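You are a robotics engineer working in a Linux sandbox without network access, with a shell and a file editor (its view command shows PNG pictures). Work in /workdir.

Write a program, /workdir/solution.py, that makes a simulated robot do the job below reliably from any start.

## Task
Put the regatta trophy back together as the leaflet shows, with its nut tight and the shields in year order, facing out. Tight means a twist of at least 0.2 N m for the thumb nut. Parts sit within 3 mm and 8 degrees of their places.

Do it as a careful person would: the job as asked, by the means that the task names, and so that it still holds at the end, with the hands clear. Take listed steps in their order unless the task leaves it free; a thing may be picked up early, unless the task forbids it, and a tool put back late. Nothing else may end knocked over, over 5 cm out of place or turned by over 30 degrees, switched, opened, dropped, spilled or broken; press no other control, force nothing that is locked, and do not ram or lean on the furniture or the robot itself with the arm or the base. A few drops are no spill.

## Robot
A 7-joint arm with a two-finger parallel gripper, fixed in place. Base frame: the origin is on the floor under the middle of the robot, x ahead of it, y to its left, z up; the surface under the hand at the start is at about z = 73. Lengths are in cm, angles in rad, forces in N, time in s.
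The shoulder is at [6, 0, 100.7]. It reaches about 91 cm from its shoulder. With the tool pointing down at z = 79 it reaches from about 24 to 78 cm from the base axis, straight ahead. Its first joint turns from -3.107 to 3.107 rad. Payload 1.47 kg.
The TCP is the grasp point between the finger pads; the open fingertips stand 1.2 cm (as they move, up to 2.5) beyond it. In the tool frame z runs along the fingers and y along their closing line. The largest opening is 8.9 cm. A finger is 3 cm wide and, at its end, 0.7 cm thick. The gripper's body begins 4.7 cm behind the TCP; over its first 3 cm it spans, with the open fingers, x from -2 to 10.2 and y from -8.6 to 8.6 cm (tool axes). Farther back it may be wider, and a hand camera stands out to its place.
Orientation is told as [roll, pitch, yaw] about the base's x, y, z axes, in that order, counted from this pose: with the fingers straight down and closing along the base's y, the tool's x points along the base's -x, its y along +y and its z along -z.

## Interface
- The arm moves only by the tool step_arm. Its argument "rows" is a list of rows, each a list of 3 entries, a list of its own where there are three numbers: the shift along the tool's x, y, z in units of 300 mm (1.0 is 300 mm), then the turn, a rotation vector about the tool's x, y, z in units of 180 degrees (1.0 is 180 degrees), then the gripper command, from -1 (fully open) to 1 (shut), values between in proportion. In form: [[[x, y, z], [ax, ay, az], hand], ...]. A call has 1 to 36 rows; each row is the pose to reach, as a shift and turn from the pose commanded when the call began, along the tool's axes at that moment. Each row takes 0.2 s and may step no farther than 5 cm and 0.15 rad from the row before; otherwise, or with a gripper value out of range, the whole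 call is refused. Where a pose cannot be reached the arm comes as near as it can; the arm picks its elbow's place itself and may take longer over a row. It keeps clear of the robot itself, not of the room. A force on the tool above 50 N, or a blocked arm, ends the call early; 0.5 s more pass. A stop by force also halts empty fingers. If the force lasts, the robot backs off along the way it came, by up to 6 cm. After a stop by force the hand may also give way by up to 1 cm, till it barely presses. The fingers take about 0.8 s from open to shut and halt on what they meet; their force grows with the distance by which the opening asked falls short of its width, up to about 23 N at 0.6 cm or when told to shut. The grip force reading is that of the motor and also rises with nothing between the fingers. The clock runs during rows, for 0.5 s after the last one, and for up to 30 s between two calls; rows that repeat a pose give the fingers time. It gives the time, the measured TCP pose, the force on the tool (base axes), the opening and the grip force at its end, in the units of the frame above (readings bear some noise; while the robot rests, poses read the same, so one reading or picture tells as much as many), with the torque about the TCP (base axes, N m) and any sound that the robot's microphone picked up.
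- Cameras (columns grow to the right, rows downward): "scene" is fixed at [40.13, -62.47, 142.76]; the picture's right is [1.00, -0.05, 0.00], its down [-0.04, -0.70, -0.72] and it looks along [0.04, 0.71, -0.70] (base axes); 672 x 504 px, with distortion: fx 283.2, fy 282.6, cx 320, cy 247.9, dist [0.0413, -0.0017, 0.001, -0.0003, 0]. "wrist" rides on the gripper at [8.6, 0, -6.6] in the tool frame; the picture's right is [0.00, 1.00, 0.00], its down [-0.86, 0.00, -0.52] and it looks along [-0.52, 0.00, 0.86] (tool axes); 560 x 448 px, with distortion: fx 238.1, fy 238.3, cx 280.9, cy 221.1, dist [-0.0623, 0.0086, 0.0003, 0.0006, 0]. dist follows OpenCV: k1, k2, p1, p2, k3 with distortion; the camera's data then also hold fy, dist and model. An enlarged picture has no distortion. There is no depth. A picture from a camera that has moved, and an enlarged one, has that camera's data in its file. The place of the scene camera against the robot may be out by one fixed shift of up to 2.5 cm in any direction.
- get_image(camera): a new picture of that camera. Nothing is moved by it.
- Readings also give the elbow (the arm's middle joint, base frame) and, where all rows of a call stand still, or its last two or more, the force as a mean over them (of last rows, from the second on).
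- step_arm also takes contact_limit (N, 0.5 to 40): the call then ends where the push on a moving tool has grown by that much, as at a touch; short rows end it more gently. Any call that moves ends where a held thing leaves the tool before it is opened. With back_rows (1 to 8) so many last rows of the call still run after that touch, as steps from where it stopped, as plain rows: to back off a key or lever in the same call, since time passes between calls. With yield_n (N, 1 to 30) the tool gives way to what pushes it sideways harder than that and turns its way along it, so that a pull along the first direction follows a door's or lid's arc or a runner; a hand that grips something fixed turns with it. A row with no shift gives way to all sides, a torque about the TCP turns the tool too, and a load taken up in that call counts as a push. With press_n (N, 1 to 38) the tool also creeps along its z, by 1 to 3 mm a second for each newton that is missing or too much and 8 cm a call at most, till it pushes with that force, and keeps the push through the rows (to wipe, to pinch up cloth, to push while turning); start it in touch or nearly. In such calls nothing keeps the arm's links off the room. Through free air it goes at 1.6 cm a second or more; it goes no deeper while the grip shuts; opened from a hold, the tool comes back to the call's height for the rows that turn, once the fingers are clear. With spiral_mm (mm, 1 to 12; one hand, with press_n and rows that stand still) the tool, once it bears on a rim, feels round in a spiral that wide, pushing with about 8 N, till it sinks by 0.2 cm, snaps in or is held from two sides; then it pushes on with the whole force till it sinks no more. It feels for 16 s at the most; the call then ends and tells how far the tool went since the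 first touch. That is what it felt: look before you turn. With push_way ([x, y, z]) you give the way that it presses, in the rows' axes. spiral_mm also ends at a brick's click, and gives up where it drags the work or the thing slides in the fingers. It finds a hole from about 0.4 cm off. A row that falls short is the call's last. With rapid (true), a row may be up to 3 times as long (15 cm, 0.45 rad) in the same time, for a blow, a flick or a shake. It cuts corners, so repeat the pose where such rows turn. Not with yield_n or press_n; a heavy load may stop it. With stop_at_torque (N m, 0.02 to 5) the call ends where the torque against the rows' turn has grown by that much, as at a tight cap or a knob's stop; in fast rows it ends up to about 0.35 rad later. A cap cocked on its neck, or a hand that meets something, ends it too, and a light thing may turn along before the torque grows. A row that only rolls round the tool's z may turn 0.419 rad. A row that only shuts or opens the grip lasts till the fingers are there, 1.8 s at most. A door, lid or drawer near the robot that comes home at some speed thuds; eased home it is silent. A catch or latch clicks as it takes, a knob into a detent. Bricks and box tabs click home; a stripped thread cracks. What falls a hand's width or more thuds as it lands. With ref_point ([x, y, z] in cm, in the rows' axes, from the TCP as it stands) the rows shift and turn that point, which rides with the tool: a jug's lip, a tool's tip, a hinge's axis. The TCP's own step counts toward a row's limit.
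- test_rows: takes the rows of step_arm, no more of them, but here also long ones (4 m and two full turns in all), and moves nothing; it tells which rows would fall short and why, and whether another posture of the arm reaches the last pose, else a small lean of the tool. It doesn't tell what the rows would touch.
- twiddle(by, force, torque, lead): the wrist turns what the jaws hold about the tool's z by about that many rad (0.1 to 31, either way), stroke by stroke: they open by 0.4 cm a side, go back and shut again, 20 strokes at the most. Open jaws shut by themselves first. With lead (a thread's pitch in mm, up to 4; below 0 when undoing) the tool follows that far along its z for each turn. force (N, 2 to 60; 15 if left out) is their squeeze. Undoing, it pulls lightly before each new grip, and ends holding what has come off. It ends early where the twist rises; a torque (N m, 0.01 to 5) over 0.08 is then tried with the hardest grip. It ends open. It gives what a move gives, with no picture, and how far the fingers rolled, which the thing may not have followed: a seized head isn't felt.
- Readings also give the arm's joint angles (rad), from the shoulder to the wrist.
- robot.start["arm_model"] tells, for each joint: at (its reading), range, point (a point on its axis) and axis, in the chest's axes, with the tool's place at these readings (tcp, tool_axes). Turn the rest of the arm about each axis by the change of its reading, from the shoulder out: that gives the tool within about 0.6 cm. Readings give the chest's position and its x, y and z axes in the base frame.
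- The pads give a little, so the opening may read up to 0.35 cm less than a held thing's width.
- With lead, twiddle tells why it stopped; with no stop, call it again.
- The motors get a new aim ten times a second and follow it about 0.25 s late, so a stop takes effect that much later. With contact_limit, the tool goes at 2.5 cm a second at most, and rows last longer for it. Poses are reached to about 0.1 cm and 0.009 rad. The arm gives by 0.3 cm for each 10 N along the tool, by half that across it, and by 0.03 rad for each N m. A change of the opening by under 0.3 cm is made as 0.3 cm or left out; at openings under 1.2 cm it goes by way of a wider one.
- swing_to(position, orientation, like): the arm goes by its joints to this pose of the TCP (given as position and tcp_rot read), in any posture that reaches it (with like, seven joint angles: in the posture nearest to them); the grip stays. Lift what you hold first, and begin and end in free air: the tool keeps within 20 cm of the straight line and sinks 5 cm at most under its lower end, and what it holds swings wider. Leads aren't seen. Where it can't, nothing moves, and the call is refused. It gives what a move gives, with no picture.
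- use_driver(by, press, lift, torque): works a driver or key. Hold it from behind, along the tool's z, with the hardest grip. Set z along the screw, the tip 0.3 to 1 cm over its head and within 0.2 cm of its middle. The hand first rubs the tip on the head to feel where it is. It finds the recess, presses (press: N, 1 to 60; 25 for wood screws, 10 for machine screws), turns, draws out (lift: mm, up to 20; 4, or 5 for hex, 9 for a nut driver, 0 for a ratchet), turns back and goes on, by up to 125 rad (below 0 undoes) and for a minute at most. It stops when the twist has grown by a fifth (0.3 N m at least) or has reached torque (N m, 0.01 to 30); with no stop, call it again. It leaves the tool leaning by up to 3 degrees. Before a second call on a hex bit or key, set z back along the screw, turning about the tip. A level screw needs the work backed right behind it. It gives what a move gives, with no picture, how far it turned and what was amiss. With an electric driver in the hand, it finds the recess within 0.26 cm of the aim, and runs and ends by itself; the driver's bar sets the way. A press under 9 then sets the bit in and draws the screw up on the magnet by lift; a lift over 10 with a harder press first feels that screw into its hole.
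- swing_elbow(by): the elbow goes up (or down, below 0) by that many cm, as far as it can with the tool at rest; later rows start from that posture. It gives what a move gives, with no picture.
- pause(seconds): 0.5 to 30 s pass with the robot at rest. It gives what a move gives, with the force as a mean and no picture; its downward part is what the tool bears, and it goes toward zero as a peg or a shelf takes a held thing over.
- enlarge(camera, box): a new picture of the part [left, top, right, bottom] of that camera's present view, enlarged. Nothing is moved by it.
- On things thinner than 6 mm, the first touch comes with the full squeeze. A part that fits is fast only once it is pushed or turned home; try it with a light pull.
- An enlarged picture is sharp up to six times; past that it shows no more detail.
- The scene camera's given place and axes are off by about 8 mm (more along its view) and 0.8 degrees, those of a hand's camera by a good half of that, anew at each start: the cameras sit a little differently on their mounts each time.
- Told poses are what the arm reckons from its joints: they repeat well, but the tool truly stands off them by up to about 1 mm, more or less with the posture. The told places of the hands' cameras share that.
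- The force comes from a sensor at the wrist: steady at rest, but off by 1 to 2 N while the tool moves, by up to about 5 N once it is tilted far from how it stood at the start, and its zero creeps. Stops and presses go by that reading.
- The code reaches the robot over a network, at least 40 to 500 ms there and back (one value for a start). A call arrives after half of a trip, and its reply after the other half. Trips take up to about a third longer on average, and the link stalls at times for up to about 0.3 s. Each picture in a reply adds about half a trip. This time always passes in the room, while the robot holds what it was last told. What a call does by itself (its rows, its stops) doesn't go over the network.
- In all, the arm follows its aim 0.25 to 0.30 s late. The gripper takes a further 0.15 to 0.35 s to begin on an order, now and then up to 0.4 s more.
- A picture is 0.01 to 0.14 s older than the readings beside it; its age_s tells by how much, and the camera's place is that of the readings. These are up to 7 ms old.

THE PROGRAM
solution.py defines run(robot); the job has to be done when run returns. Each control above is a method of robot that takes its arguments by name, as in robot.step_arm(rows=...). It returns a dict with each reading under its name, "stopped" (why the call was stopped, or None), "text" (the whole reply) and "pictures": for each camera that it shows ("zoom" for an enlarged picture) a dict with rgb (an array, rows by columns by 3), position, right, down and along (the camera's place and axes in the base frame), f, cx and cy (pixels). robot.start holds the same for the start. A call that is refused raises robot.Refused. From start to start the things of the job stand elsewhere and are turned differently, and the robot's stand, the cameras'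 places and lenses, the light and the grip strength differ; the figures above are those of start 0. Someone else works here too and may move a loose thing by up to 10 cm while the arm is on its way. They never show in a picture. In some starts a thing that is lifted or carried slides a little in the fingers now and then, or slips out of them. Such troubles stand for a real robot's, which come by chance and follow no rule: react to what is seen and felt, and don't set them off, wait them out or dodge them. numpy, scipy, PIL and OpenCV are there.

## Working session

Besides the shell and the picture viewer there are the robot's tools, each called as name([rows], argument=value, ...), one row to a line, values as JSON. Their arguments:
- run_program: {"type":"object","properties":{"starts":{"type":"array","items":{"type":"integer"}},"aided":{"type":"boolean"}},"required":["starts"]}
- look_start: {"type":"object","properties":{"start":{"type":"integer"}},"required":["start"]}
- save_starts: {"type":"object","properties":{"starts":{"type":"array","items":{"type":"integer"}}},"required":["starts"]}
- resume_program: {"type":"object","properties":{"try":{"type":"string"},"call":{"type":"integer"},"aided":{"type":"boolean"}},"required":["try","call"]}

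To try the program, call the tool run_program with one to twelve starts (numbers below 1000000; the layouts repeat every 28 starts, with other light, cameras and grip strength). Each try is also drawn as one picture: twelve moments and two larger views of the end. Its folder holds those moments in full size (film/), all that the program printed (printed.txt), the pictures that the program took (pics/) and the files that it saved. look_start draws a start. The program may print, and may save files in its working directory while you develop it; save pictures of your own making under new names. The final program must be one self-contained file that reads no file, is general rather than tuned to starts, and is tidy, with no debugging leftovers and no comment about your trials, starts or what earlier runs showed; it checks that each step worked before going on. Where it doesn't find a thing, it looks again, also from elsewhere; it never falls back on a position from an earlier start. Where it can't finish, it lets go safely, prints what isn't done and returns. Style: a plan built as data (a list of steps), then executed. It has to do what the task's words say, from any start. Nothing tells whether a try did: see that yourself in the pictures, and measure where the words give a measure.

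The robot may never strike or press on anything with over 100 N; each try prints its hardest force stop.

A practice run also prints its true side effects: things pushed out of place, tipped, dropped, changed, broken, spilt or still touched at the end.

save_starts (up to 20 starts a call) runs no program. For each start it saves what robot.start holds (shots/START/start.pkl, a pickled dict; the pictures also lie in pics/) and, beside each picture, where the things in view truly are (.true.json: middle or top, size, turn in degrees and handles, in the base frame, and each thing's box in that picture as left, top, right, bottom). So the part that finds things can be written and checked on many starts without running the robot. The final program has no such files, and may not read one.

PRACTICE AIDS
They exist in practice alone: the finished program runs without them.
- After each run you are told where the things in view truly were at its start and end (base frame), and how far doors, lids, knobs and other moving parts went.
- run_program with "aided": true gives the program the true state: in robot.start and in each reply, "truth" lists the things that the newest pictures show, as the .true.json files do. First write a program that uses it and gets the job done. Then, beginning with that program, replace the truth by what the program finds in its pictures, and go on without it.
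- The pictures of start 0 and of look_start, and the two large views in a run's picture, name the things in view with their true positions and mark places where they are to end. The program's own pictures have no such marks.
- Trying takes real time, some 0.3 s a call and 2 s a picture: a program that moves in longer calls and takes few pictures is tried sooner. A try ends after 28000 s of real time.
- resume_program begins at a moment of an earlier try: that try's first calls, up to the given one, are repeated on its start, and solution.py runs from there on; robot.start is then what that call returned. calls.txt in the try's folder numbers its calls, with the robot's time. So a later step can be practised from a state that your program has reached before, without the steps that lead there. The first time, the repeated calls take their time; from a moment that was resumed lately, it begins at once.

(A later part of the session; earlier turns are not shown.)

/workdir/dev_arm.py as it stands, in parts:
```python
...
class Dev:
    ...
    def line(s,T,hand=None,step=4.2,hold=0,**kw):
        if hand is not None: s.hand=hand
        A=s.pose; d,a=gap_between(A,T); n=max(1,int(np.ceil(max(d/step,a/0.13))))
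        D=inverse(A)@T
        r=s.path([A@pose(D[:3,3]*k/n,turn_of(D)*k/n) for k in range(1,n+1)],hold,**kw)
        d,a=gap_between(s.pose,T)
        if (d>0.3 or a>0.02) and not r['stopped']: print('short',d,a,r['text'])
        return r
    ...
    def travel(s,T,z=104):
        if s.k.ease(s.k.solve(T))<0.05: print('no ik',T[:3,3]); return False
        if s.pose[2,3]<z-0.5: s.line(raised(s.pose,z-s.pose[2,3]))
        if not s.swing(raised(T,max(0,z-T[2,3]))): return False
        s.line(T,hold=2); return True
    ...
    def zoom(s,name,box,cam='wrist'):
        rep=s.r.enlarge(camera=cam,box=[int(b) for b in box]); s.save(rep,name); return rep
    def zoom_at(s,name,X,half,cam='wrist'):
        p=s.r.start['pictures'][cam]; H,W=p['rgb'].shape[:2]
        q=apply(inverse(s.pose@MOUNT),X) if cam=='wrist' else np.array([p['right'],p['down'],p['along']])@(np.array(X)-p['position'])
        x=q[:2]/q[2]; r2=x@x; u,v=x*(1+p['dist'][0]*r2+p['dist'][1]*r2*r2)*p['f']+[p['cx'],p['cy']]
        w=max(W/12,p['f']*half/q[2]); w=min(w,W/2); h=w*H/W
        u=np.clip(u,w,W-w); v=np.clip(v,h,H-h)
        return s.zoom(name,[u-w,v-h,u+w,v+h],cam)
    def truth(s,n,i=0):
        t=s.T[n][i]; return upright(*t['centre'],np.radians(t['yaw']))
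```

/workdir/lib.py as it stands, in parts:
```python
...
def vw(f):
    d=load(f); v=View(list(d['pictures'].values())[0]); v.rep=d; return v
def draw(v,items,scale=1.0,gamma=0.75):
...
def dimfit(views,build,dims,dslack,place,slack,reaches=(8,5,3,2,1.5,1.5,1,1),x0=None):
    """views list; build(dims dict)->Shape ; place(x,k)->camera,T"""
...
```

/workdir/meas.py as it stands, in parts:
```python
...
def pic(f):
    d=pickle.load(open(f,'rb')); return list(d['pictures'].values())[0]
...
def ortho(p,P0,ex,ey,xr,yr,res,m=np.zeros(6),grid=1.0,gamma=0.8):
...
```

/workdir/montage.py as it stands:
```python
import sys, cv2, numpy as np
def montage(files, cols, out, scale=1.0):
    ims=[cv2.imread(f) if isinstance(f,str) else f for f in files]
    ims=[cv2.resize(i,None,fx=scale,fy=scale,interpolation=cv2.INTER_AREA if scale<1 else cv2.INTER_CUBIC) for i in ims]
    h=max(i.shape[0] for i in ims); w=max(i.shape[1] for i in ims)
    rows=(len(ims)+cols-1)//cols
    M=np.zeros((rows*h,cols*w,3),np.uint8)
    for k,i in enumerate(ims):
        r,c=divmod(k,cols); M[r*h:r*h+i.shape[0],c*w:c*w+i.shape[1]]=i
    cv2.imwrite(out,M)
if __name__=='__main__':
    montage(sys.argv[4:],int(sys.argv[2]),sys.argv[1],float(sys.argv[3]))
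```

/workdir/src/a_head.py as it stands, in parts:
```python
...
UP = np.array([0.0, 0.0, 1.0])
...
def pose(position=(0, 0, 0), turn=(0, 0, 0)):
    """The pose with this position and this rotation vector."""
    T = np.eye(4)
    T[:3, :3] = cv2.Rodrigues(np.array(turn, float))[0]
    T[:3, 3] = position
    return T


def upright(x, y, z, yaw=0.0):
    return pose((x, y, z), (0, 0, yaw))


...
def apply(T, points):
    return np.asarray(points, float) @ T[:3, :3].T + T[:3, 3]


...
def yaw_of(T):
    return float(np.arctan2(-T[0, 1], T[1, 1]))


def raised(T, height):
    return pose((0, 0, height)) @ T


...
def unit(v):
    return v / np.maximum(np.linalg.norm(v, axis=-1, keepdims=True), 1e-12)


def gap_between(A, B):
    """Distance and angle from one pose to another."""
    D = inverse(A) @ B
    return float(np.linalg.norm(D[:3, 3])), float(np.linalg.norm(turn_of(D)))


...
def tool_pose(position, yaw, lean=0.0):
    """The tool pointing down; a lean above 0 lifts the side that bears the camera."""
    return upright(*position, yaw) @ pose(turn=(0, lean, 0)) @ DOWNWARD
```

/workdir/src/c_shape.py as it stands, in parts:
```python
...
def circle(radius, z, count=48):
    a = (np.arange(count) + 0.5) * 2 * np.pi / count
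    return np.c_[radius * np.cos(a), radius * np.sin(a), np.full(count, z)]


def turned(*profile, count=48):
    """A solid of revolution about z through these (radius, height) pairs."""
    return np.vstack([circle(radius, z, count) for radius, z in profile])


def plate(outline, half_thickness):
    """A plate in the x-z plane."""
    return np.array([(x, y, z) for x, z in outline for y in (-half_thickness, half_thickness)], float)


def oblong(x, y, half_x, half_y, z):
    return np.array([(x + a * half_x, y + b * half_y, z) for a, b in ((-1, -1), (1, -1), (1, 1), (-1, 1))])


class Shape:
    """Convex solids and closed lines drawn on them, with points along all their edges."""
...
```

run_program(starts=[24], aided=true)

```text
start 24: the program ran to its end; ended at 212 s after 150 calls; force stops 0; side effects: none; picture: runs/008_start24/film.png
truly, at the start (base frame, cm): trophy plinth middle [32.3, 47.9, 80.2], turned -47.0 degrees; round tier middle [13.2, 61.5, 73.9], turned 83.0 degrees; bell foot middle [5.9, 72.7, 73.8], turned -71.0 degrees; column middle [9.8, 34.5, 74.3], turned -8.0 degrees; sea disc middle [0.3, 63.5, 73.6], turned 71.0 degrees; boat hull middle [10.5, 46.4, 74.3], turned -52.0 degrees; mainsail middle [47.3, 30.4, 83.0], turned -72.0 degrees; jib sail middle [50.8, 19.9, 81.3], turned -72.0 degrees; rudder middle [43.0, 24.4, 76.2], turned -72.0 degrees; year shield middle [33.7, 13.5, 76.0], turned -50.0 degrees; year shield middle [22.8, 26.3, 76.0], turned -50.0 degrees; year shield middle [37.3, 9.2, 76.0], turned -50.0 degrees; year shield middle [30.1, 17.8, 76.0], turned -50.0 degrees; year shield middle [26.5, 22.0, 76.0], turned -50.0 degrees; thumb nut middle [19.3, 74.8, 73.7], turned -139.0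 degrees; leaflet middle [44.4, 62.0, 86.3], turned -45.0 degrees
truly, at the end (base frame, cm): trophy plinth middle [32.3, 47.9, 80.2], turned -47.0 degrees; round tier middle [13.2, 61.5, 73.9], turned 83.0 degrees; bell foot middle [5.9, 72.7, 73.8], turned -71.0 degrees; column middle [9.8, 34.5, 74.3], turned -8.0 degrees; sea disc middle [0.3, 63.5, 73.6], turned 71.0 degrees; boat hull middle [10.5, 46.4, 74.3], turned -52.0 degrees; mainsail middle [47.3, 30.4, 83.0], turned -72.0 degrees; jib sail middle [50.8, 19.9, 81.3], turned -72.0 degrees; rudder middle [43.0, 24.4, 76.2], turned -72.0 degrees; year shield middle [33.7, 13.5, 76.0], turned -50.0 degrees; year shield middle [22.8, 26.3, 76.0], turned -50.0 degrees; year shield middle [37.3, 9.2, 76.0], turned -50.0 degrees; year shield middle [30.1, 17.8, 76.0], turned -50.0 degrees; year shield middle [26.5, 22.0, 76.0], turned -50.0 degrees; thumb nut middle [19.3, 74.8, 73.7], turned -139.0 degrees; sail block middle [45.8, 25.5, 75.2], turned -72.0 degrees
size': [5.8, 5.8, 1.8], 'yaw': 83.0, 'tilt': 0, 'foot_top_z': [73.0, 74.8]}], 'bell foot': [{'name': 'bell foot', 'centre': [5.9, 72.7, 73.8], 'size': [4.6, 4.6, 1.6], 'yaw': -71.0, 'tilt': 0, 'foot_top_z': [73.0, 74.6]}], 'column': [{'name': 'column', 'centre': [9.8, 34.5, 74.3], 'size': [2.6, 2.6, 2.6], 'yaw': -8.0, 'tilt': 0, 'foot_top_z': [73.0, 75.6]}], 'sea disc': [{'name': 'sea disc', 'centre': [0.3, 63.5, 73.6], 'size': [5.0, 5.0, 1.2], 'yaw': 71.0, 'tilt': 0, 'foot_top_z': [73.0, 74.2]}], 'boat hull': [{'name': 'boat hull', 'centre': [10.5, 46.4, 74.3], 'size': [20.0, 5.6, 2.6], 'yaw': -52.0, 'tilt': 0, 'foot_top_z': [73.0, 75.6]}], 'mainsail': [{'name': 'mainsail', 'centre': [47.3, 30.4, 83.0], 'size': [9.0, 0.8, 15.9], 'yaw': -72.0, 'tilt':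 2, 'foot_top_z': [74.9, 91.2]}], 'jib sail': [{'name': 'jib sail', 'centre': [50.8, 19.9, 81.3], 'size': [5.9, 0.8, 12.2], 'yaw': -72.0, 'tilt': 0, 'foot_top_z': [75.2, 87.4]}], 'rudder': [{'name': 'rudder', 'centre': [43.0, 24.4, 76.2], 'size': [4.7, 1.0, 5.6], 'yaw': -72.0, 'tilt': 0, 'foot_top_z': [73.4, 79.0]}], 'year shield': [{'name': 'year shield', 'centre': [33.7, 13.5, 76.0], 'size': [3.4, 0.4, 4.4], 'yaw': -50.0, 'tilt': 0, 'foot_top_z': [73.8, 78.2]}, {'name': 'year shield', 'centre': [22.8, 26.3, 76.0], 'size': [3.4, 0.4, 4.4], 'yaw': -50.0, 'tilt': 0, 'foot_top_z': [73.8, 78.2]}, {'name': 'year shield', 'centre': [37.3, 9.2, 76.0], 'size': [3.4, 0.4, 4.4], 'yaw': -50.0, 'tilt': 0, 'foot_top_z': [73.8, 78.2]}, {'name': 'year shield', 'centre': [30.1, 17.8, 76.0], 'size': [3.4, 0.4, 4.4], 'yaw': -50.0, 'tilt': 0, 'foot_top_z': [73.8, 78.2]}, {'name': 'year shield', 'centre': [26.5, 22.0, 76.0], 'size': [3.4, 0.4, 4.4], 'yaw': -50.0, 'tilt': 0, 'foot_top_z': [73.8, 78.2]}], 'thumb nut': [{'name': 'thumb nut', 'centre': [19.3, 74.8, 73.7], 'size': [2.7, 2.7, 1.4], 'yaw': -139.0, 'tilt': 0, 'foot_top_z': [73.0, 74.4]}], 'leaflet': [{'name': 'leaflet', 'centre': [44.4, 62.0, 86.3], 'size': [42.0, 19.3, 26.5], 'yaw': -45.0, 'tilt': 0, 'foot_top_z': [73.0, 99.5]}], 'shield strip': [{'name': 'shield strip', 'centre': [30.1, 17.8, 74.0], 'size': [28.0, 5.0, 2.0], 'yaw': -50.0, 'tilt': 0, 'foot_top_z': [73.0, 75.0]}], 'red plug': [{'name': 'red plug', 'centre': [-7.9, 80.0, 73.6], 'size': [1.2, 1.2, 5.0], 'yaw': -45.0, 'tilt': 90, 'foot_top_z': [73.0, 74.2]}], 'sail block': [{'name': 'sail block', 'centre': [45.8, 25.5, 75.2], 'size': [21.0, 9.0, 4.4], 'yaw': -72.0, 'tilt': 0, 'foot_top_z': [73.0, 77.4]}]}
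```

```bash
cd /workdir; ls runs/008_start24/*.pkl | xargs -n1 basename | tr '\n' ' '; cat > t2.py <<'E'
from meas import *
r='runs/008_start24/'
m=np.array([-0.604,-0.105,1.165,-0.007,0.004,0.009])
def axes(a): a=np.radians(a); return np.array([np.cos(a),np.sin(a),0]),np.array([-np.sin(a),np.cos(a),0])
ex,ey=axes(-52)
o=ortho(pic(r+'hull0.pkl'),[10.5,46.4,75.6],ex,ey,(-11,11),(-3.5,3.5),0.0125,m)
ex,ey=axes(-72); B=np.array([45.8,25.5,73])
o2=ortho(pic(r+'block2.pkl'),B+2.5*ey,ex,[0,0,1],(-11,11),(2,19),0.02,m)
o3=ortho(pic(r+'block0.pkl'),B+[0,0,4.4],ey,-ex,(-6,6),(-11,11),0.025,m)
H=o.shape[0]+880; M=np.zeros((H,1760,3),np.uint8); M[:o.shape[0],:o.shape[1]]=o; M[560:560+o2.shape[0],:o2.shape[1]]=o2; M[560:560+o3.shape[0],1120:1120+o3.shape[1]]=o3
cv2.imwrite('tmp/m.png',M)
E
python3 t2.py
```

```text
block0.pkl block0_0.pkl block0_1.pkl block0_2.pkl block1.pkl block1_0.pkl block1_1.pkl block1_2.pkl block2.pkl block2_0.pkl block2_1.pkl block2_2.pkl block3.pkl block3_0.pkl block3_1.pkl block3_2.pkl block4.pkl block4_0.pkl block4_1.pkl block4_2.pkl block5.pkl block5_0.pkl block5_1.pkl block5_2.pkl block6.pkl block6_0.pkl block6_1.pkl block6_2.pkl column0.pkl column1.pkl column2.pkl disc0.pkl disc1.pkl disc2.pkl foot0.pkl hull0.pkl hull0_0.pkl hull1.pkl hull1_0.pkl hull2.pkl hull2_0.pkl hull3.pkl hull3_0.pkl hull4.pkl hull4_0.pkl hull5.pkl hull5_0.pkl nut0.pkl strip0.pkl strip0_0.pkl strip1.pkl strip1_0.pkl strip2.pkl strip2_0.pkl strip3.pkl strip3_0.pkl strip4.pkl strip4_0.pkl strip5.pkl strip5_0.pkl tier0.pkl tier1.pkl tier2.pkl 
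```

View /workdir/tmp/m.png

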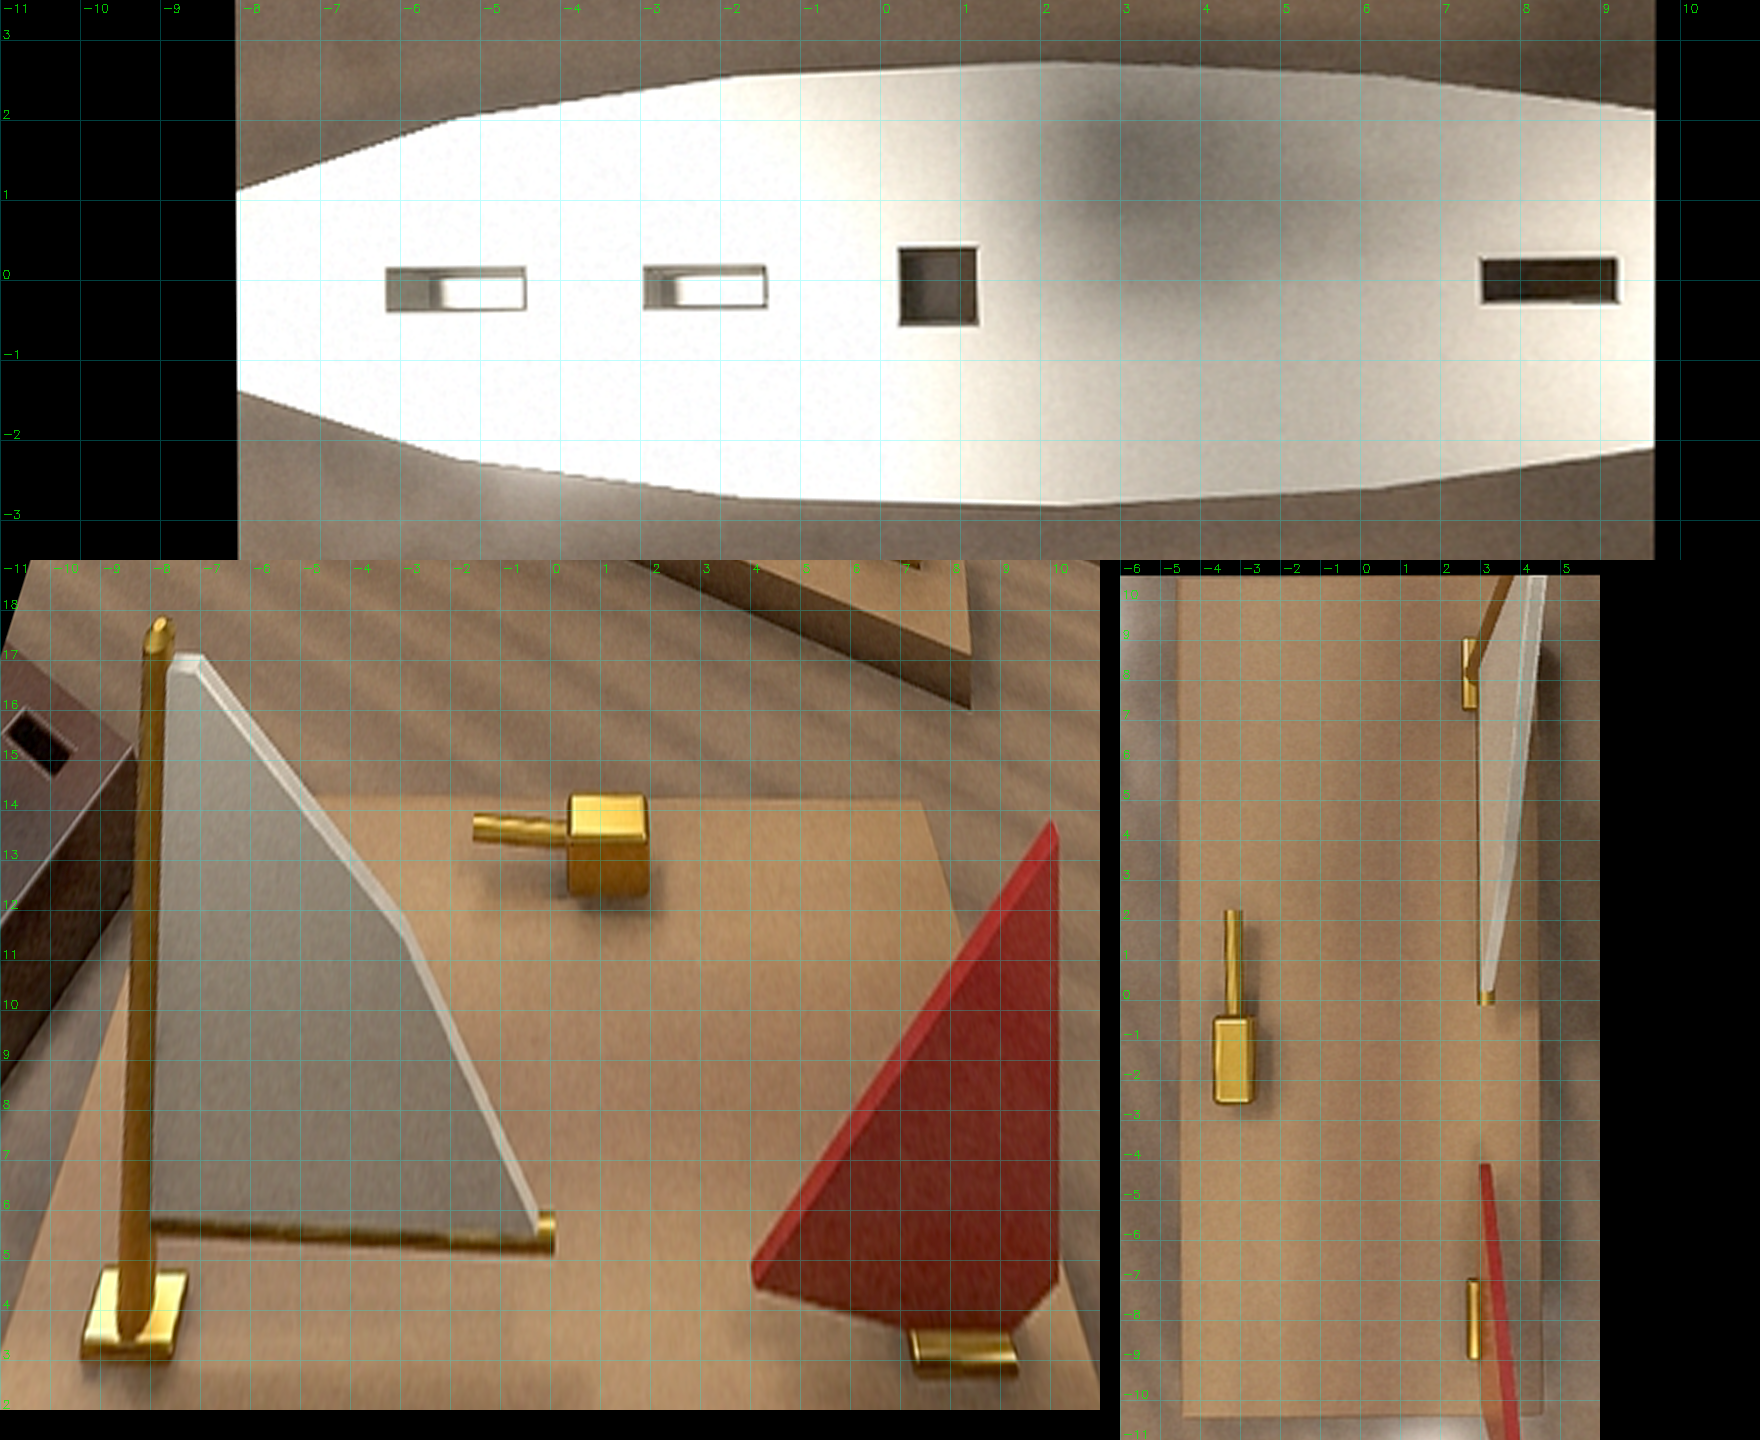

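```bash
cd /workdir; cat >> lib.py <<'E'
M24=np.array([-0.604,-0.105,1.165,-0.007,0.004,0.009])
def simple(names,build,dims,ds,T0,m=M24,tilt=1e-5,reaches=(10,6,4,3,3,2,2,1.5,1.5,1),out='tmp/m.png',showk=None,cols=3,zs=0.1):
    views=[vw(n+'.pkl') for n in names]
    grp=[tuple(np.round(v.told[:3,3],0)) for v in views]; g=sorted(set(grp)); gi=[g.index(a) for a in grp]
    def place(x,k):
        e=x[6+6*gi[k]:12+6*gi[k]]
        return views[k].told@pose(m[:3]+e[:3],m[3:]+e[3:]),T0@pose(x[:3],x[3:6])
    slack=np.r_[0.2,0.2,zs,tilt,tilt,0.02,np.tile([0.03]*3+[0.001]*3,len(g))]
    x,S=dimfit(views,build,dims,ds,place,slack,reaches)
    print('pose',x[:3],np.degrees(x[3:6]))
    ims=[draw(views[k],[(S,place(x,k)[1])]) for k in (showk or range(len(views)))]
    if out: montage(ims,cols,out)
    return ims
E
cat > t2.py <<'E'
from lib import *
r='runs/008_start24/'
def hull(d):
    half=[(d[f'x{i}'],d[f'y{i}']) for i in range(1,7)]
    deck=np.array([(d['x0'],0,2.6)]+[(x,s*y,2.6) for x,y in half for s in (1,-1)])
    keel=deck*[d['kx'],d['ky'],0]+[d['ko'],0,0]
    marks=[(oblong(0,0,d['sq'],d['sq'],2.6),UP)]+[(oblong(d[n+'x'],0,d[n+'l'],d[n+'w'],2.6),UP) for n in 'jmr']
    return Shape([np.vstack([deck,keel])],marks,0.15)
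dims=dict(x0=-10.73,x1=-8.7,y1=1.3,x2=-6.0,y2=2.15,x3=-2.5,y3=2.65,x4=1.55,y4=2.8,x5=5.5,y5=2.6,x6=9.27,y6=2.05,kx=0.88,ky=0.8,ko=0.0,sq=0.5,jx=-6.03,jl=0.88,jw=0.27,mx=-2.92,ml=0.78,mw=0.27,rx=7.62,rl=0.86,rw=0.28)
simple([r+f'hull{i}{s}' for i in range(6) for s in ('','_0')],hull,dims,{k:0.2 for k in dims},upright(10.5,46.4,73,np.radians(-52))@pose((0.73,-0.05,0)),showk=(2,4,6,8,10,3))
E
python3 t2.py
```

```text
x0=-10.937(0.022) x1=-8.805(0.037) y1=1.232(0.014) x2=-6.050(0.029) y2=2.117(0.007) x3=-2.484(0.043) y3=2.629(0.005) x4=1.575(0.084) y4=2.783(0.005) x5=5.474(0.103) y5=2.589(0.011) x6=9.233(0.014) y6=2.076(0.009) kx=0.804(0.006) ky=0.827(0.002) ko=0.149(0.018) sq=0.475(0.003) jx=-6.016(0.010) jl=0.852(0.006) jw=0.258(0.003) mx=-2.911(0.008) ml=0.759(0.006) mw=0.260(0.003) rx=7.626(0.016) rl=0.844(0.012) rw=0.254(0.007)
support [0.97 0.89 0.82 0.8  0.95 0.94 0.85 0.8  0.96 0.89 0.82 0.78]
pose [ 0.015 -0.004  0.034] [0.    0.    0.492]
```

View /workdir/tmp/m.png

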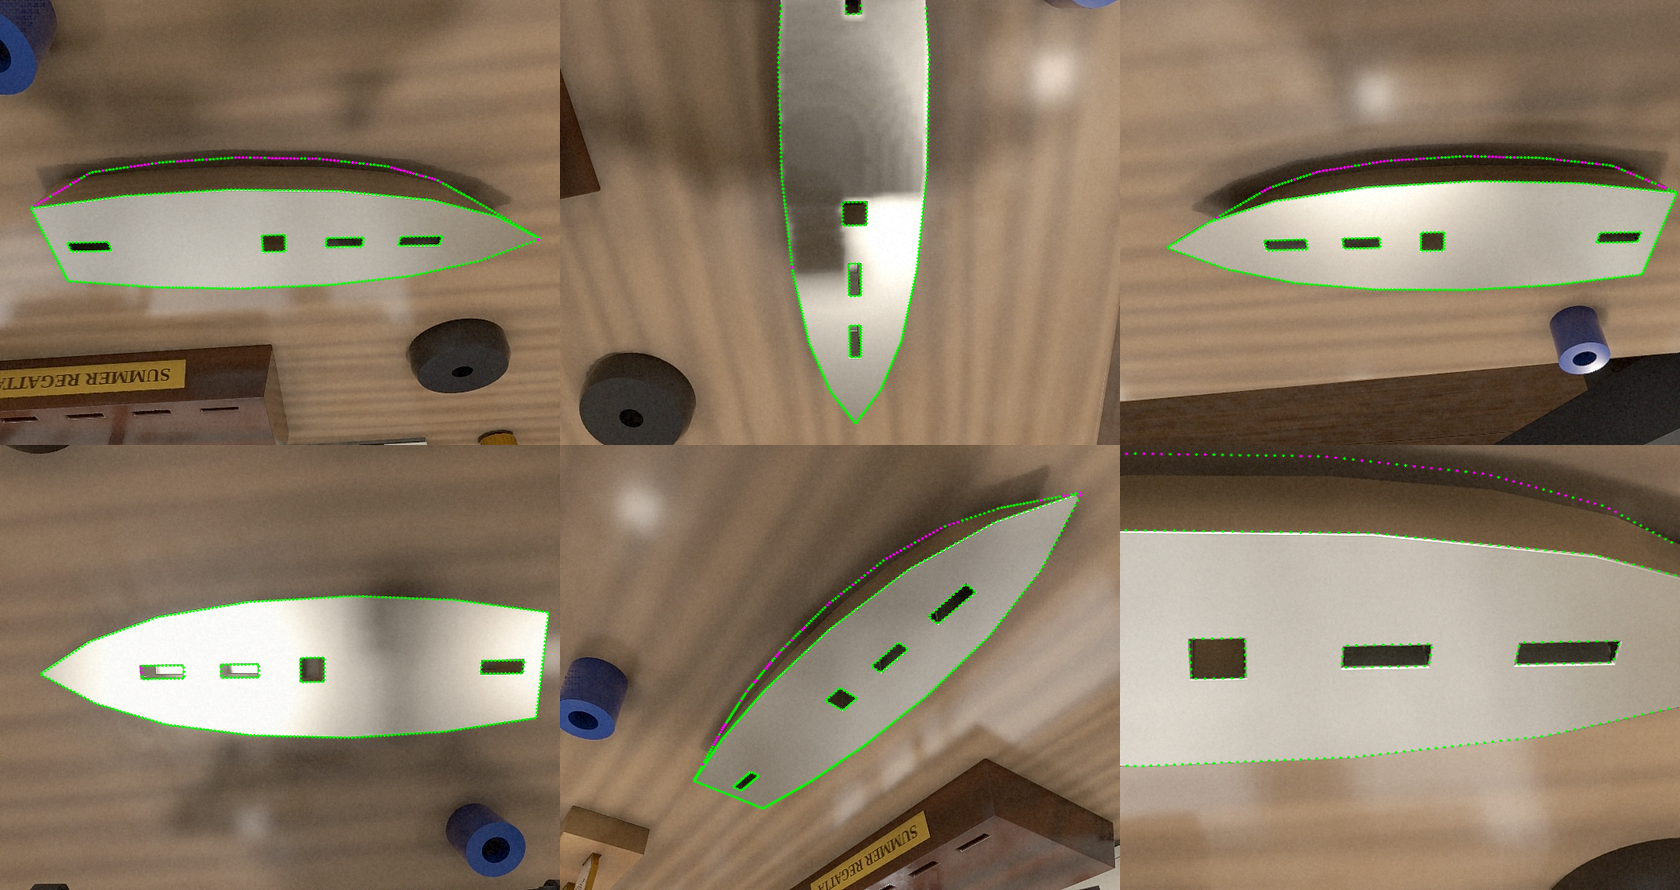

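```bash
cd /workdir; cat > t2.py <<'E'
from lib import *
r='runs/008_start24/'
def hull(d):
    half=[(-8.8,1.23),(-6.05,2.12),(-2.5,2.63),(1.55,2.79),(5.5,2.59),(9.25,2.07)]
    deck=np.array([(-10.9,0,2.6)]+[(x,s*y,2.6) for x,y in half for s in (1,-1)])
    keel=deck*[d['kx'],d['ky'],0]+[d['ko'],0,0]
    marks=[(oblong(0,0,.48,.48,2.6),UP)]+[(oblong(x,0,l,0.26,2.6),UP) for x,l in ((-6.0,.85),(-2.9,.76),(7.6,.85))]
    return Shape([np.vstack([deck,keel])],marks,0.15)
dims=dict(kx=0.87,ky=0.58,ko=0.5)
A=simple([r+f'hull{i}{s}' for i in range(6) for s in ('','_0')],hull,dims,{k:0.3 for k in dims},upright(10.5,46.4,73,np.radians(-51.5))@pose((0.73,-0.05,0)),showk=(2,6,3),out=None,reaches=(5,4,3,3,2,2,1.5,1.5,1))
def ring(d):
    return Shape([turned((d['r0'],0),(d['r0'],d['z1']),(d['r2'],d['z2']))],[(circle(d['hole'],d['z2'],24),UP)],0.1)
def cyl(d):
    return Shape([turned((d['r0'],0),(d['r0'],d['z2']))],[(circle(d['hole'],d['z2'],24),UP)],0.1)
def nut(d):
    return Shape([turned((d['r0'],d['z1']),(d['r0'],d['z2']))],[(circle(d['hole'],d['z2'],24),UP)],0.1)
for n,k,b,dims,xy in [('tier',3,ring,dict(r0=2.9,z1=1.4,r2=2.6,z2=1.8,hole=0.62),(13.2,61.5)),('foot',1,ring,dict(r0=2.3,z1=0.8,r2=1.4,z2=1.6,hole=0.62),(5.9,72.7)),('column',3,cyl,dict(r0=1.3,z2=2.6,hole=0.62),(9.8,34.5)),('disc',3,cyl,dict(r0=2.5,z2=1.2,hole=0.62),(0.3,63.5)),('nut',1,nut,dict(r0=1.33,z1=0.4,z2=1.4,hole=0.32),(19.3,74.8))]:
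    print(n); ds={q:0.2 for q in dims}; ds['z2']=0
    A+=simple([r+f'{n}{i}' for i in range(k)],b,dims,ds,upright(*xy,73,0),out=None,reaches=(15,10,6,4,3,3,2,2,1.5,1.5,1))[:1]
montage(A,4,'tmp/m.png',0.85)
E
python3 t2.py
```

```text
kx=0.841(0.006) ky=0.674(0.002) ko=0.428(0.019)
support [0.96 0.89 0.9  0.82 0.95 0.93 0.87 0.82 0.95 0.89 0.88 0.79]
pose [ 0.01  -0.009  0.024] [ 0.     0.    -0.016]
tier
r0=2.915(0.006) z1=1.173(0.007) r2=2.613(0.005) hole=0.621(0.002)
support [0.77 0.92 0.83]
pose [-0.031  0.046  0.081] [-0.    -0.    -2.085]
foot
r0=2.314(0.009) z1=0.895(0.004) r2=1.408(0.006) hole=0.620(0.005)
support [0.86]
pose [-0.12   0.085  0.065] [-0.     0.     0.157]
column
r0=1.303(0.003) hole=0.618(0.002)
support [0.89 0.97 0.89]
pose [-0.009  0.051  0.105] [ 0.    -0.    -0.442]
disc
r0=2.508(0.005) hole=0.620(0.002)
support [0.85 0.97 0.86]
pose [-0.094  0.063  0.101] [ 0.    -0.    -0.011]
nut
r0=1.361(0.011) z1=0.384(0.010) hole=0.336(0.006)
support [0.93]
pose [-0.081  0.09   0.038] [-0.     0.     0.157]
```

View /workdir/tmp/m.png

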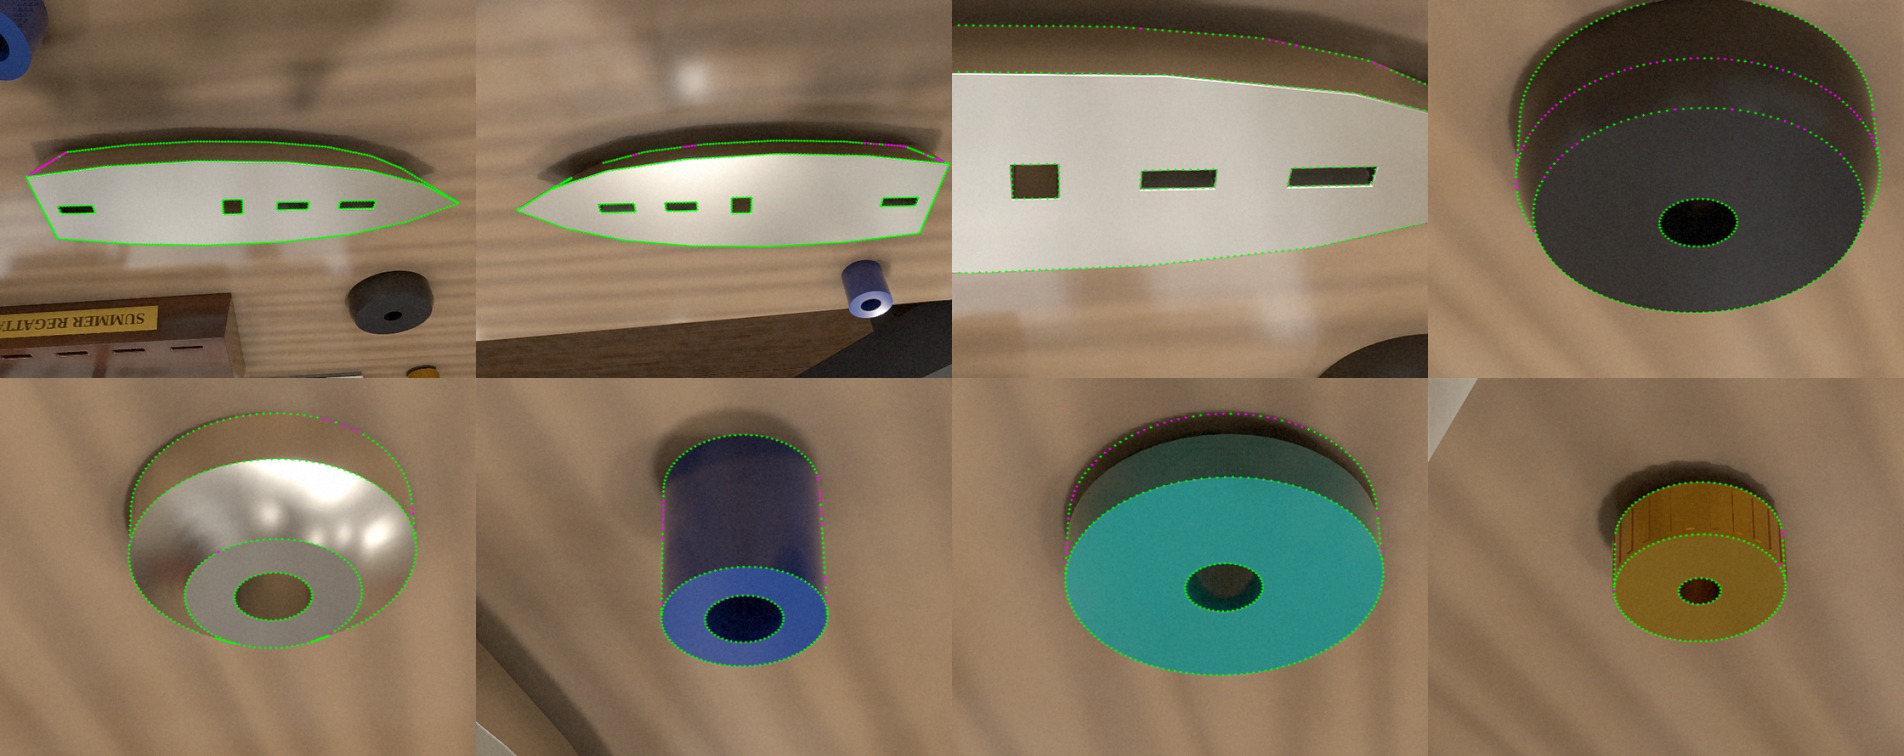

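```bash
cd /workdir; cat > t2.py <<'E'
from lib import *
r='runs/008_start24/'
def disc(d): return Shape([turned((2.5,d['z1']),(2.5,1.2))],[(circle(0.62,1.2,24),UP)],0.1)
simple([r+f'disc{i}' for i in range(3)],disc,dict(z1=0.4),dict(z1=0.2),upright(0.2,63.55,73.1,0),out=None)
def strip(d):
    w,c,z=d['w'],d['c'],d['zc']
    sh=plate([(-c,2),(c,2),(w,2+z),(w,d['top']),(-w,d['top']),(-w,2+z)],d['t'])
    return Shape([box(14,2.5,(0,2))]+[sh+[i*d['sp'],d['y'],0] for i in range(-2,3)],[],0.12)
dims=dict(w=1.7,c=1.05,zc=1.0,top=5.2,t=0.2,sp=5.6,y=0)
A=simple([r+f'strip{i}{s}' for i in range(6) for s in ('','_0')],strip,dims,{k:0.2 for k in dims},upright(30.1,17.8,73,np.radians(-50)),out=None,showk=(4,5,9,11))
def block(d): return Shape([box(d['a'],d['b'],(0,d['h']))],[],0.2)
B=upright(45.8,25.5,73,np.radians(-72))
dims=dict(a=10.5,b=4.5,h=4.4)
simple([r+f'block{i}' for i in range(7)],block,dims,dict(a=.1,b=.1,h=0),B,out=None)
def rod(a,b,rad,count=20):
    a,b=np.array(a,float),np.array(b,float); u=unit(b-a); v=unit(np.cross(u,[0,1,0])); c=circle(rad,0,count)
    ring=c[:,:1]*v+c[:,1:2]*np.array([0,1,0]); return np.vstack([a+ring,b+ring])
def main(d):
    return Shape([box(d['cx'],d['cy'],(0,d['cz'])),turned((d['mr'],d['cz']),(d['mr'],d['mh']),count=20),rod((d['mr'],0,d['bz']),(d['bx'],0,d['bz']),d['br']),
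      plate([(d['mr'],d['bz']+d['br']),(d['x1'],d['bz']+d['br']),(d['x2'],d['z2']),(d['x3'],d['z3']),(d['mr'],d['z3'])],d['t'])],[],0.15)
dims=dict(cx=0.9,cy=0.4,cz=0.3,mr=0.3,mh=13.6,bz=2.2,bx=8.1,br=0.2,x1=7.9,x2=4.9,z2=8.2,x3=0.8,z3=13.1,t=0.13)
A+=simple([r+f'block{i}{s}' for i in range(7) for s in ('','_0')],main,dims,{k:0.3 for k in dims},B@pose((-8.2,2.9,4.4),(0,0.035,0)),tilt=0.02,out=None,showk=(5,7,9),zs=0.03)
def jib(d):
    return Shape([box(d['cx'],d['cy'],(0,d['cz'])),plate([(-d['x0'],d['cz']),(d['x0'],d['cz']),(d['x1'],d['z1']),(d['x1'],d['z2']),(d['x3'],d['z3'])],d['t'])],[],0.15)
dims=dict(cx=1.0,cy=0.4,cz=0.3,x0=0.9,x1=1.9,z1=1.2,z2=10,x3=-4.0,z3=1.2,t=0.13)
A+=simple([r+f'block{i}{s}' for i in range(7) for s in ('','_1')],jib,dims,{k:0.3 for k in dims},B@pose((8.0,2.9,4.4)),tilt=0.02,out=None,showk=(5,7,9),zs=0.03)
def rudder(d):
    return Shape([box(d['cx'],d['cy'],(0,d['cz'])),rod((-d['cx'],0,d['z0']),(d['x1'],0,d['z1']),d['r'])],[],0.1)
dims=dict(cx=1.05,cy=0.5,cz=1.6,z0=1.2,x1=-3.65,z1=1.35,r=0.22)
A+=simple([r+f'block{i}{s}' for i in range(7) for s in ('','_2')],rudder,dims,{k:0.3 for k in dims},B@pose((1.4,-3.1,4.4)),tilt=0.02,out=None,showk=(5,7),zs=0.03)
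montage(A,4,'tmp/m.png',0.85)
E
python3 t2.py
```

```text
z1=0.396(0.005)
support [0.95 0.97 0.9 ]
pose [ 0.009 -0.     0.048] [0.    0.    0.026]
w=1.698(0.002) c=1.196(0.007) zc=1.059(0.012) top=5.197(0.005) t=0.167(0.001) sp=5.618(0.002) y=0.005(0.002)
support [0.86 0.89 0.82 0.85 0.88 0.82 0.85 0.82 0.87 0.8  0.89 0.78]
pose [-0.028 -0.038  0.013] [-0.    -0.     0.325]
a=10.499(0.009) b=4.479(0.004)
support [0.88 0.9  0.87 0.83 0.73 0.77 0.89]
pose [-0.102 -0.04   0.018] [ 0.    -0.     0.371]
cx=0.885(0.007) cy=0.349(0.005) cz=0.365(0.016) mr=0.288(0.001) mh=13.557(0.019) bz=2.193(0.015) bx=8.149(0.012) br=0.166(0.003) x1=7.863(0.010) x2=5.048(0.020) z2=8.024(0.032) x3=0.841(0.009) z3=13.028(0.017) t=0.145(0.001)
support [0.9  0.88 0.88 0.9  0.94 0.91 0.9  0.87 0.92 0.9  0.93 0.91 0.9  0.86]
pose [0.059 0.015 0.052] [-0.013  0.02   0.398]
cx=0.970(0.007) cy=0.209(0.004) cz=0.053(0.015) x0=0.844(0.030) x1=1.901(0.010) z1=1.341(0.043) z2=10.131(0.018) x3=-3.992(0.013) z3=1.312(0.020) t=0.000(0.001)
support [0.9  0.88 0.91 0.82 0.89 0.8  0.87 0.7  0.86 0.86 0.92 0.88 0.91 0.84]
pose [-0.08   0.099  0.03 ] [0.452 0.123 1.007]
cx=1.044(0.003) cy=0.442(0.002) cz=1.505(0.011) z0=0.924(0.014) x1=-3.605(0.008) z1=1.189(0.019) r=0.176(0.002)
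support [0.79 0.83 0.78 0.77 0.87 0.82 0.89 0.75 0.85 0.67 0.87 0.79 0.87 0.83]
pose [0.028 0.054 0.06 ] [-1.064 -1.022  0.73 ]
```

View /workdir/tmp/m.png

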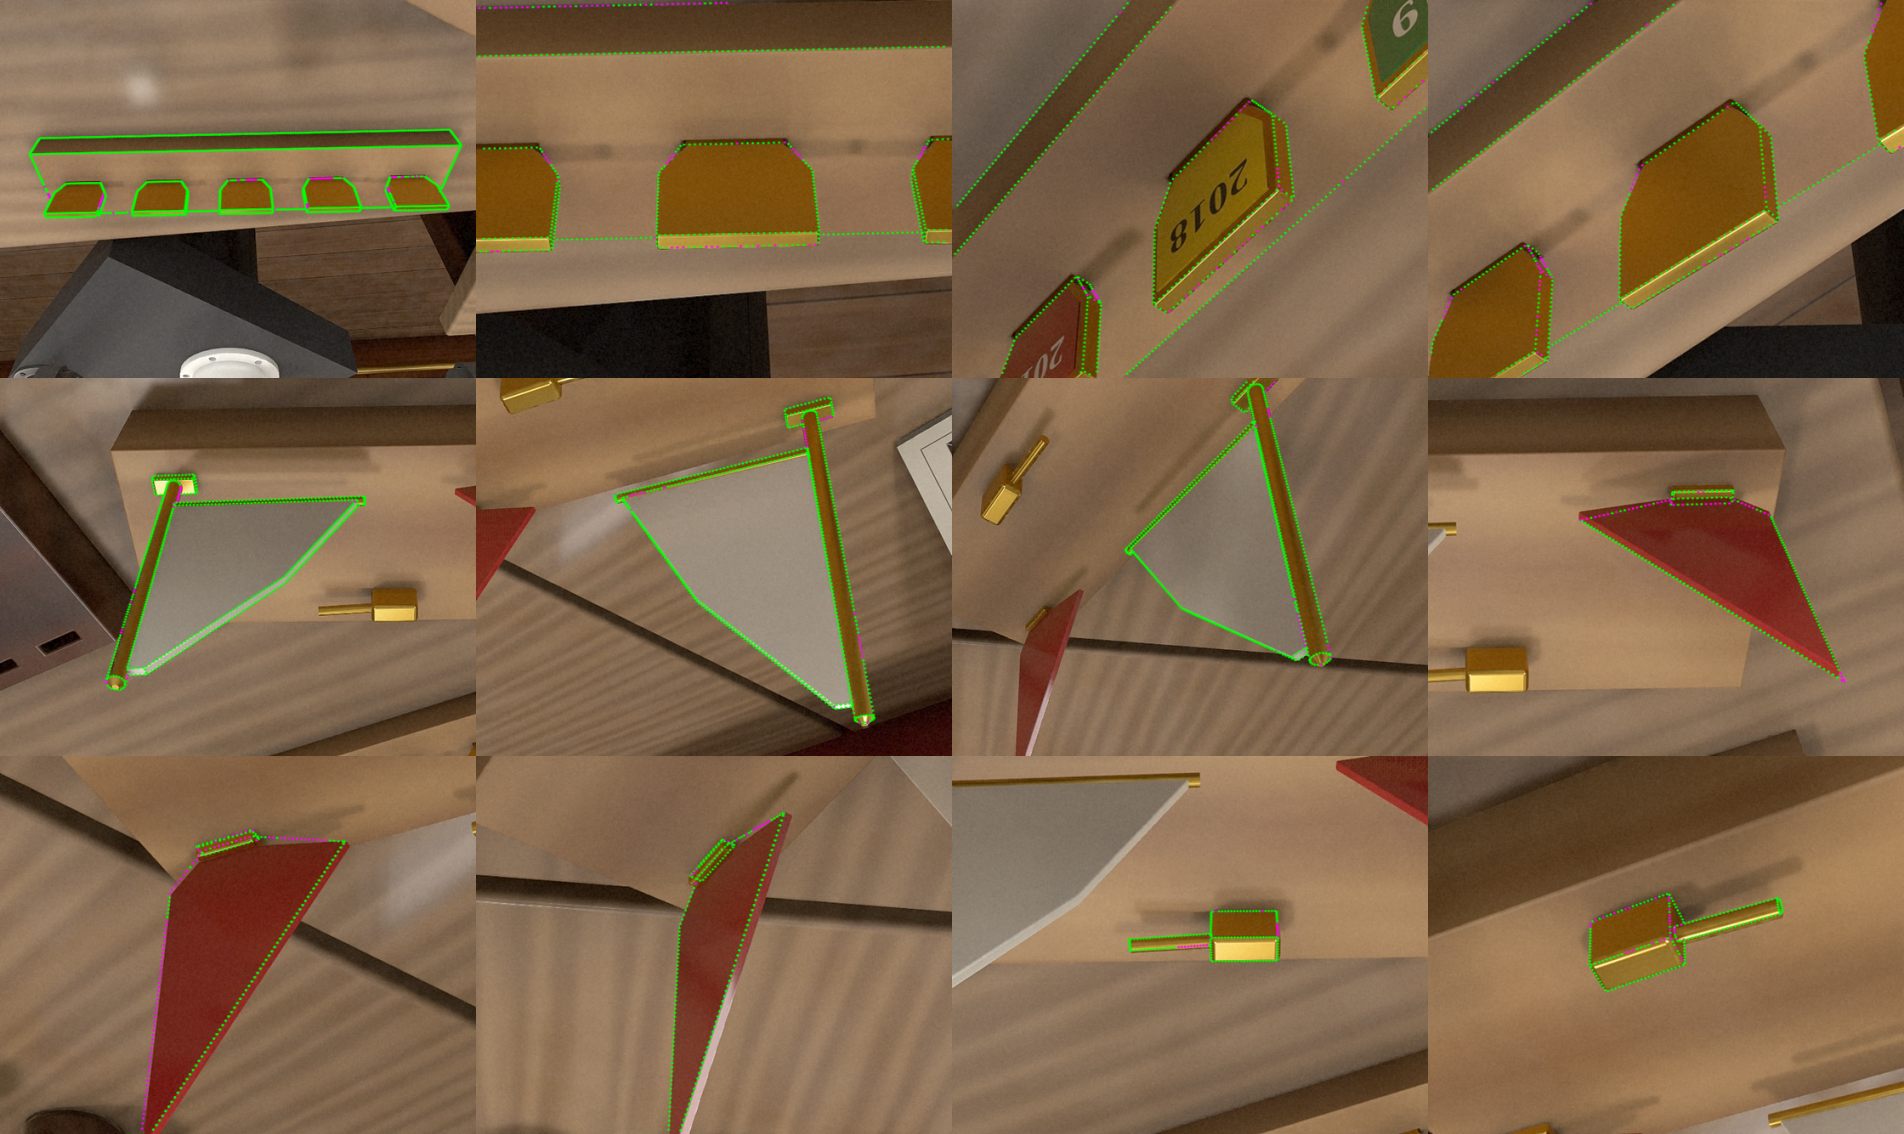

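```bash
cd /workdir; cat src/a_head.py src/b_arm.py dev_arm.py > solution.py; cat >> solution.py <<'E'
def tip(w): return 1.2+np.sqrt(5.5**2-(w/2-0.9)**2)-4.204
def run(robot):
    a=Dev(robot)
    a.line(raised(a.pose,6))
    sc=robot.start['pictures']['scene']
    X=np.array([38,34,108.])
    d=unit(X-sc['position']); ya=np.arctan2(d[1],d[0]); el=np.arcsin(-d[2])
    def side(sign):
        y=d*sign; x=unit(np.cross(y,-UP)); z=np.cross(x,y); T=np.eye(4); T[:3,:3]=np.c_[x,y,z]; T[:3,3]=X; return T
    def front(sign):
        x=d*sign; y=unit(np.cross(-UP,x)); z=np.cross(x,y); T=np.eye(4); T[:3,:3]=np.c_[x,y,z]; T[:3,3]=X; return T
    for j,(T,hand) in enumerate([(side(1),-1),(front(1),-1),(front(1),0.8),(front(-1),0.8),(side(-1),0.8)]):
        if not a.travel(T): continue
        a.line(T,hand=hand,hold=7)
        a.zoom_at(f'g{j}',apply(T,[0,0,-7]),17,'scene')
    def show(name,G,lift):
        a.hand=0.3
        assert a.travel(raised(G,8))
        a.line(G,step=2,hold=2)
        a.line(G,hand=1,hold=5); print(name,a.last['width'],a.last['grip_force'],a.last['ft_force'])
        G2=a.pose
        r=a.line(raised(G2,lift),step=1,hold=2); print(r['ft_force'],r['width'],r['stopped'])
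        a.zoom(name+'_w',[200,160,360,330])
        a.line(raised(G2,108-G2[2,3]))
        q=a.last['joint angles']; back=a.pose
        T=min([side(1),side(-1)],key=lambda T:gap_between(T,back)[1])
        a.line(T,hold=2)
        a.zoom_at(name,apply(T,[0,0,4]),9,'scene')
        a.line(back); a.line(raised(G2,lift),hold=2)
        r=a.line(raised(G2,-0.3),step=0.5,contact_limit=5); print(r['text'])
        a.line(a.pose,hand=0.3,hold=4); a.line(raised(a.pose,14))
    S=a.truth('year shield',1); show('shield',tool_pose(apply(S,[0,0,2.2-1.6+2.45]),yaw_of(S)),3)
    S=a.truth('rudder'); show('rudder',tool_pose(apply(S,[1.3,0,1.2+0.3+2.5]),yaw_of(S)),6)
    S=a.truth('jib sail'); show('jib',tool_pose(apply(S,[2.0,0,6.1-3.5]),yaw_of(S)),5)
    S=a.truth('mainsail'); show('main',tool_pose(apply(S,[-3.2,0,8.2-3.5]),yaw_of(S)),5)
E
```

```text
(no output)
```

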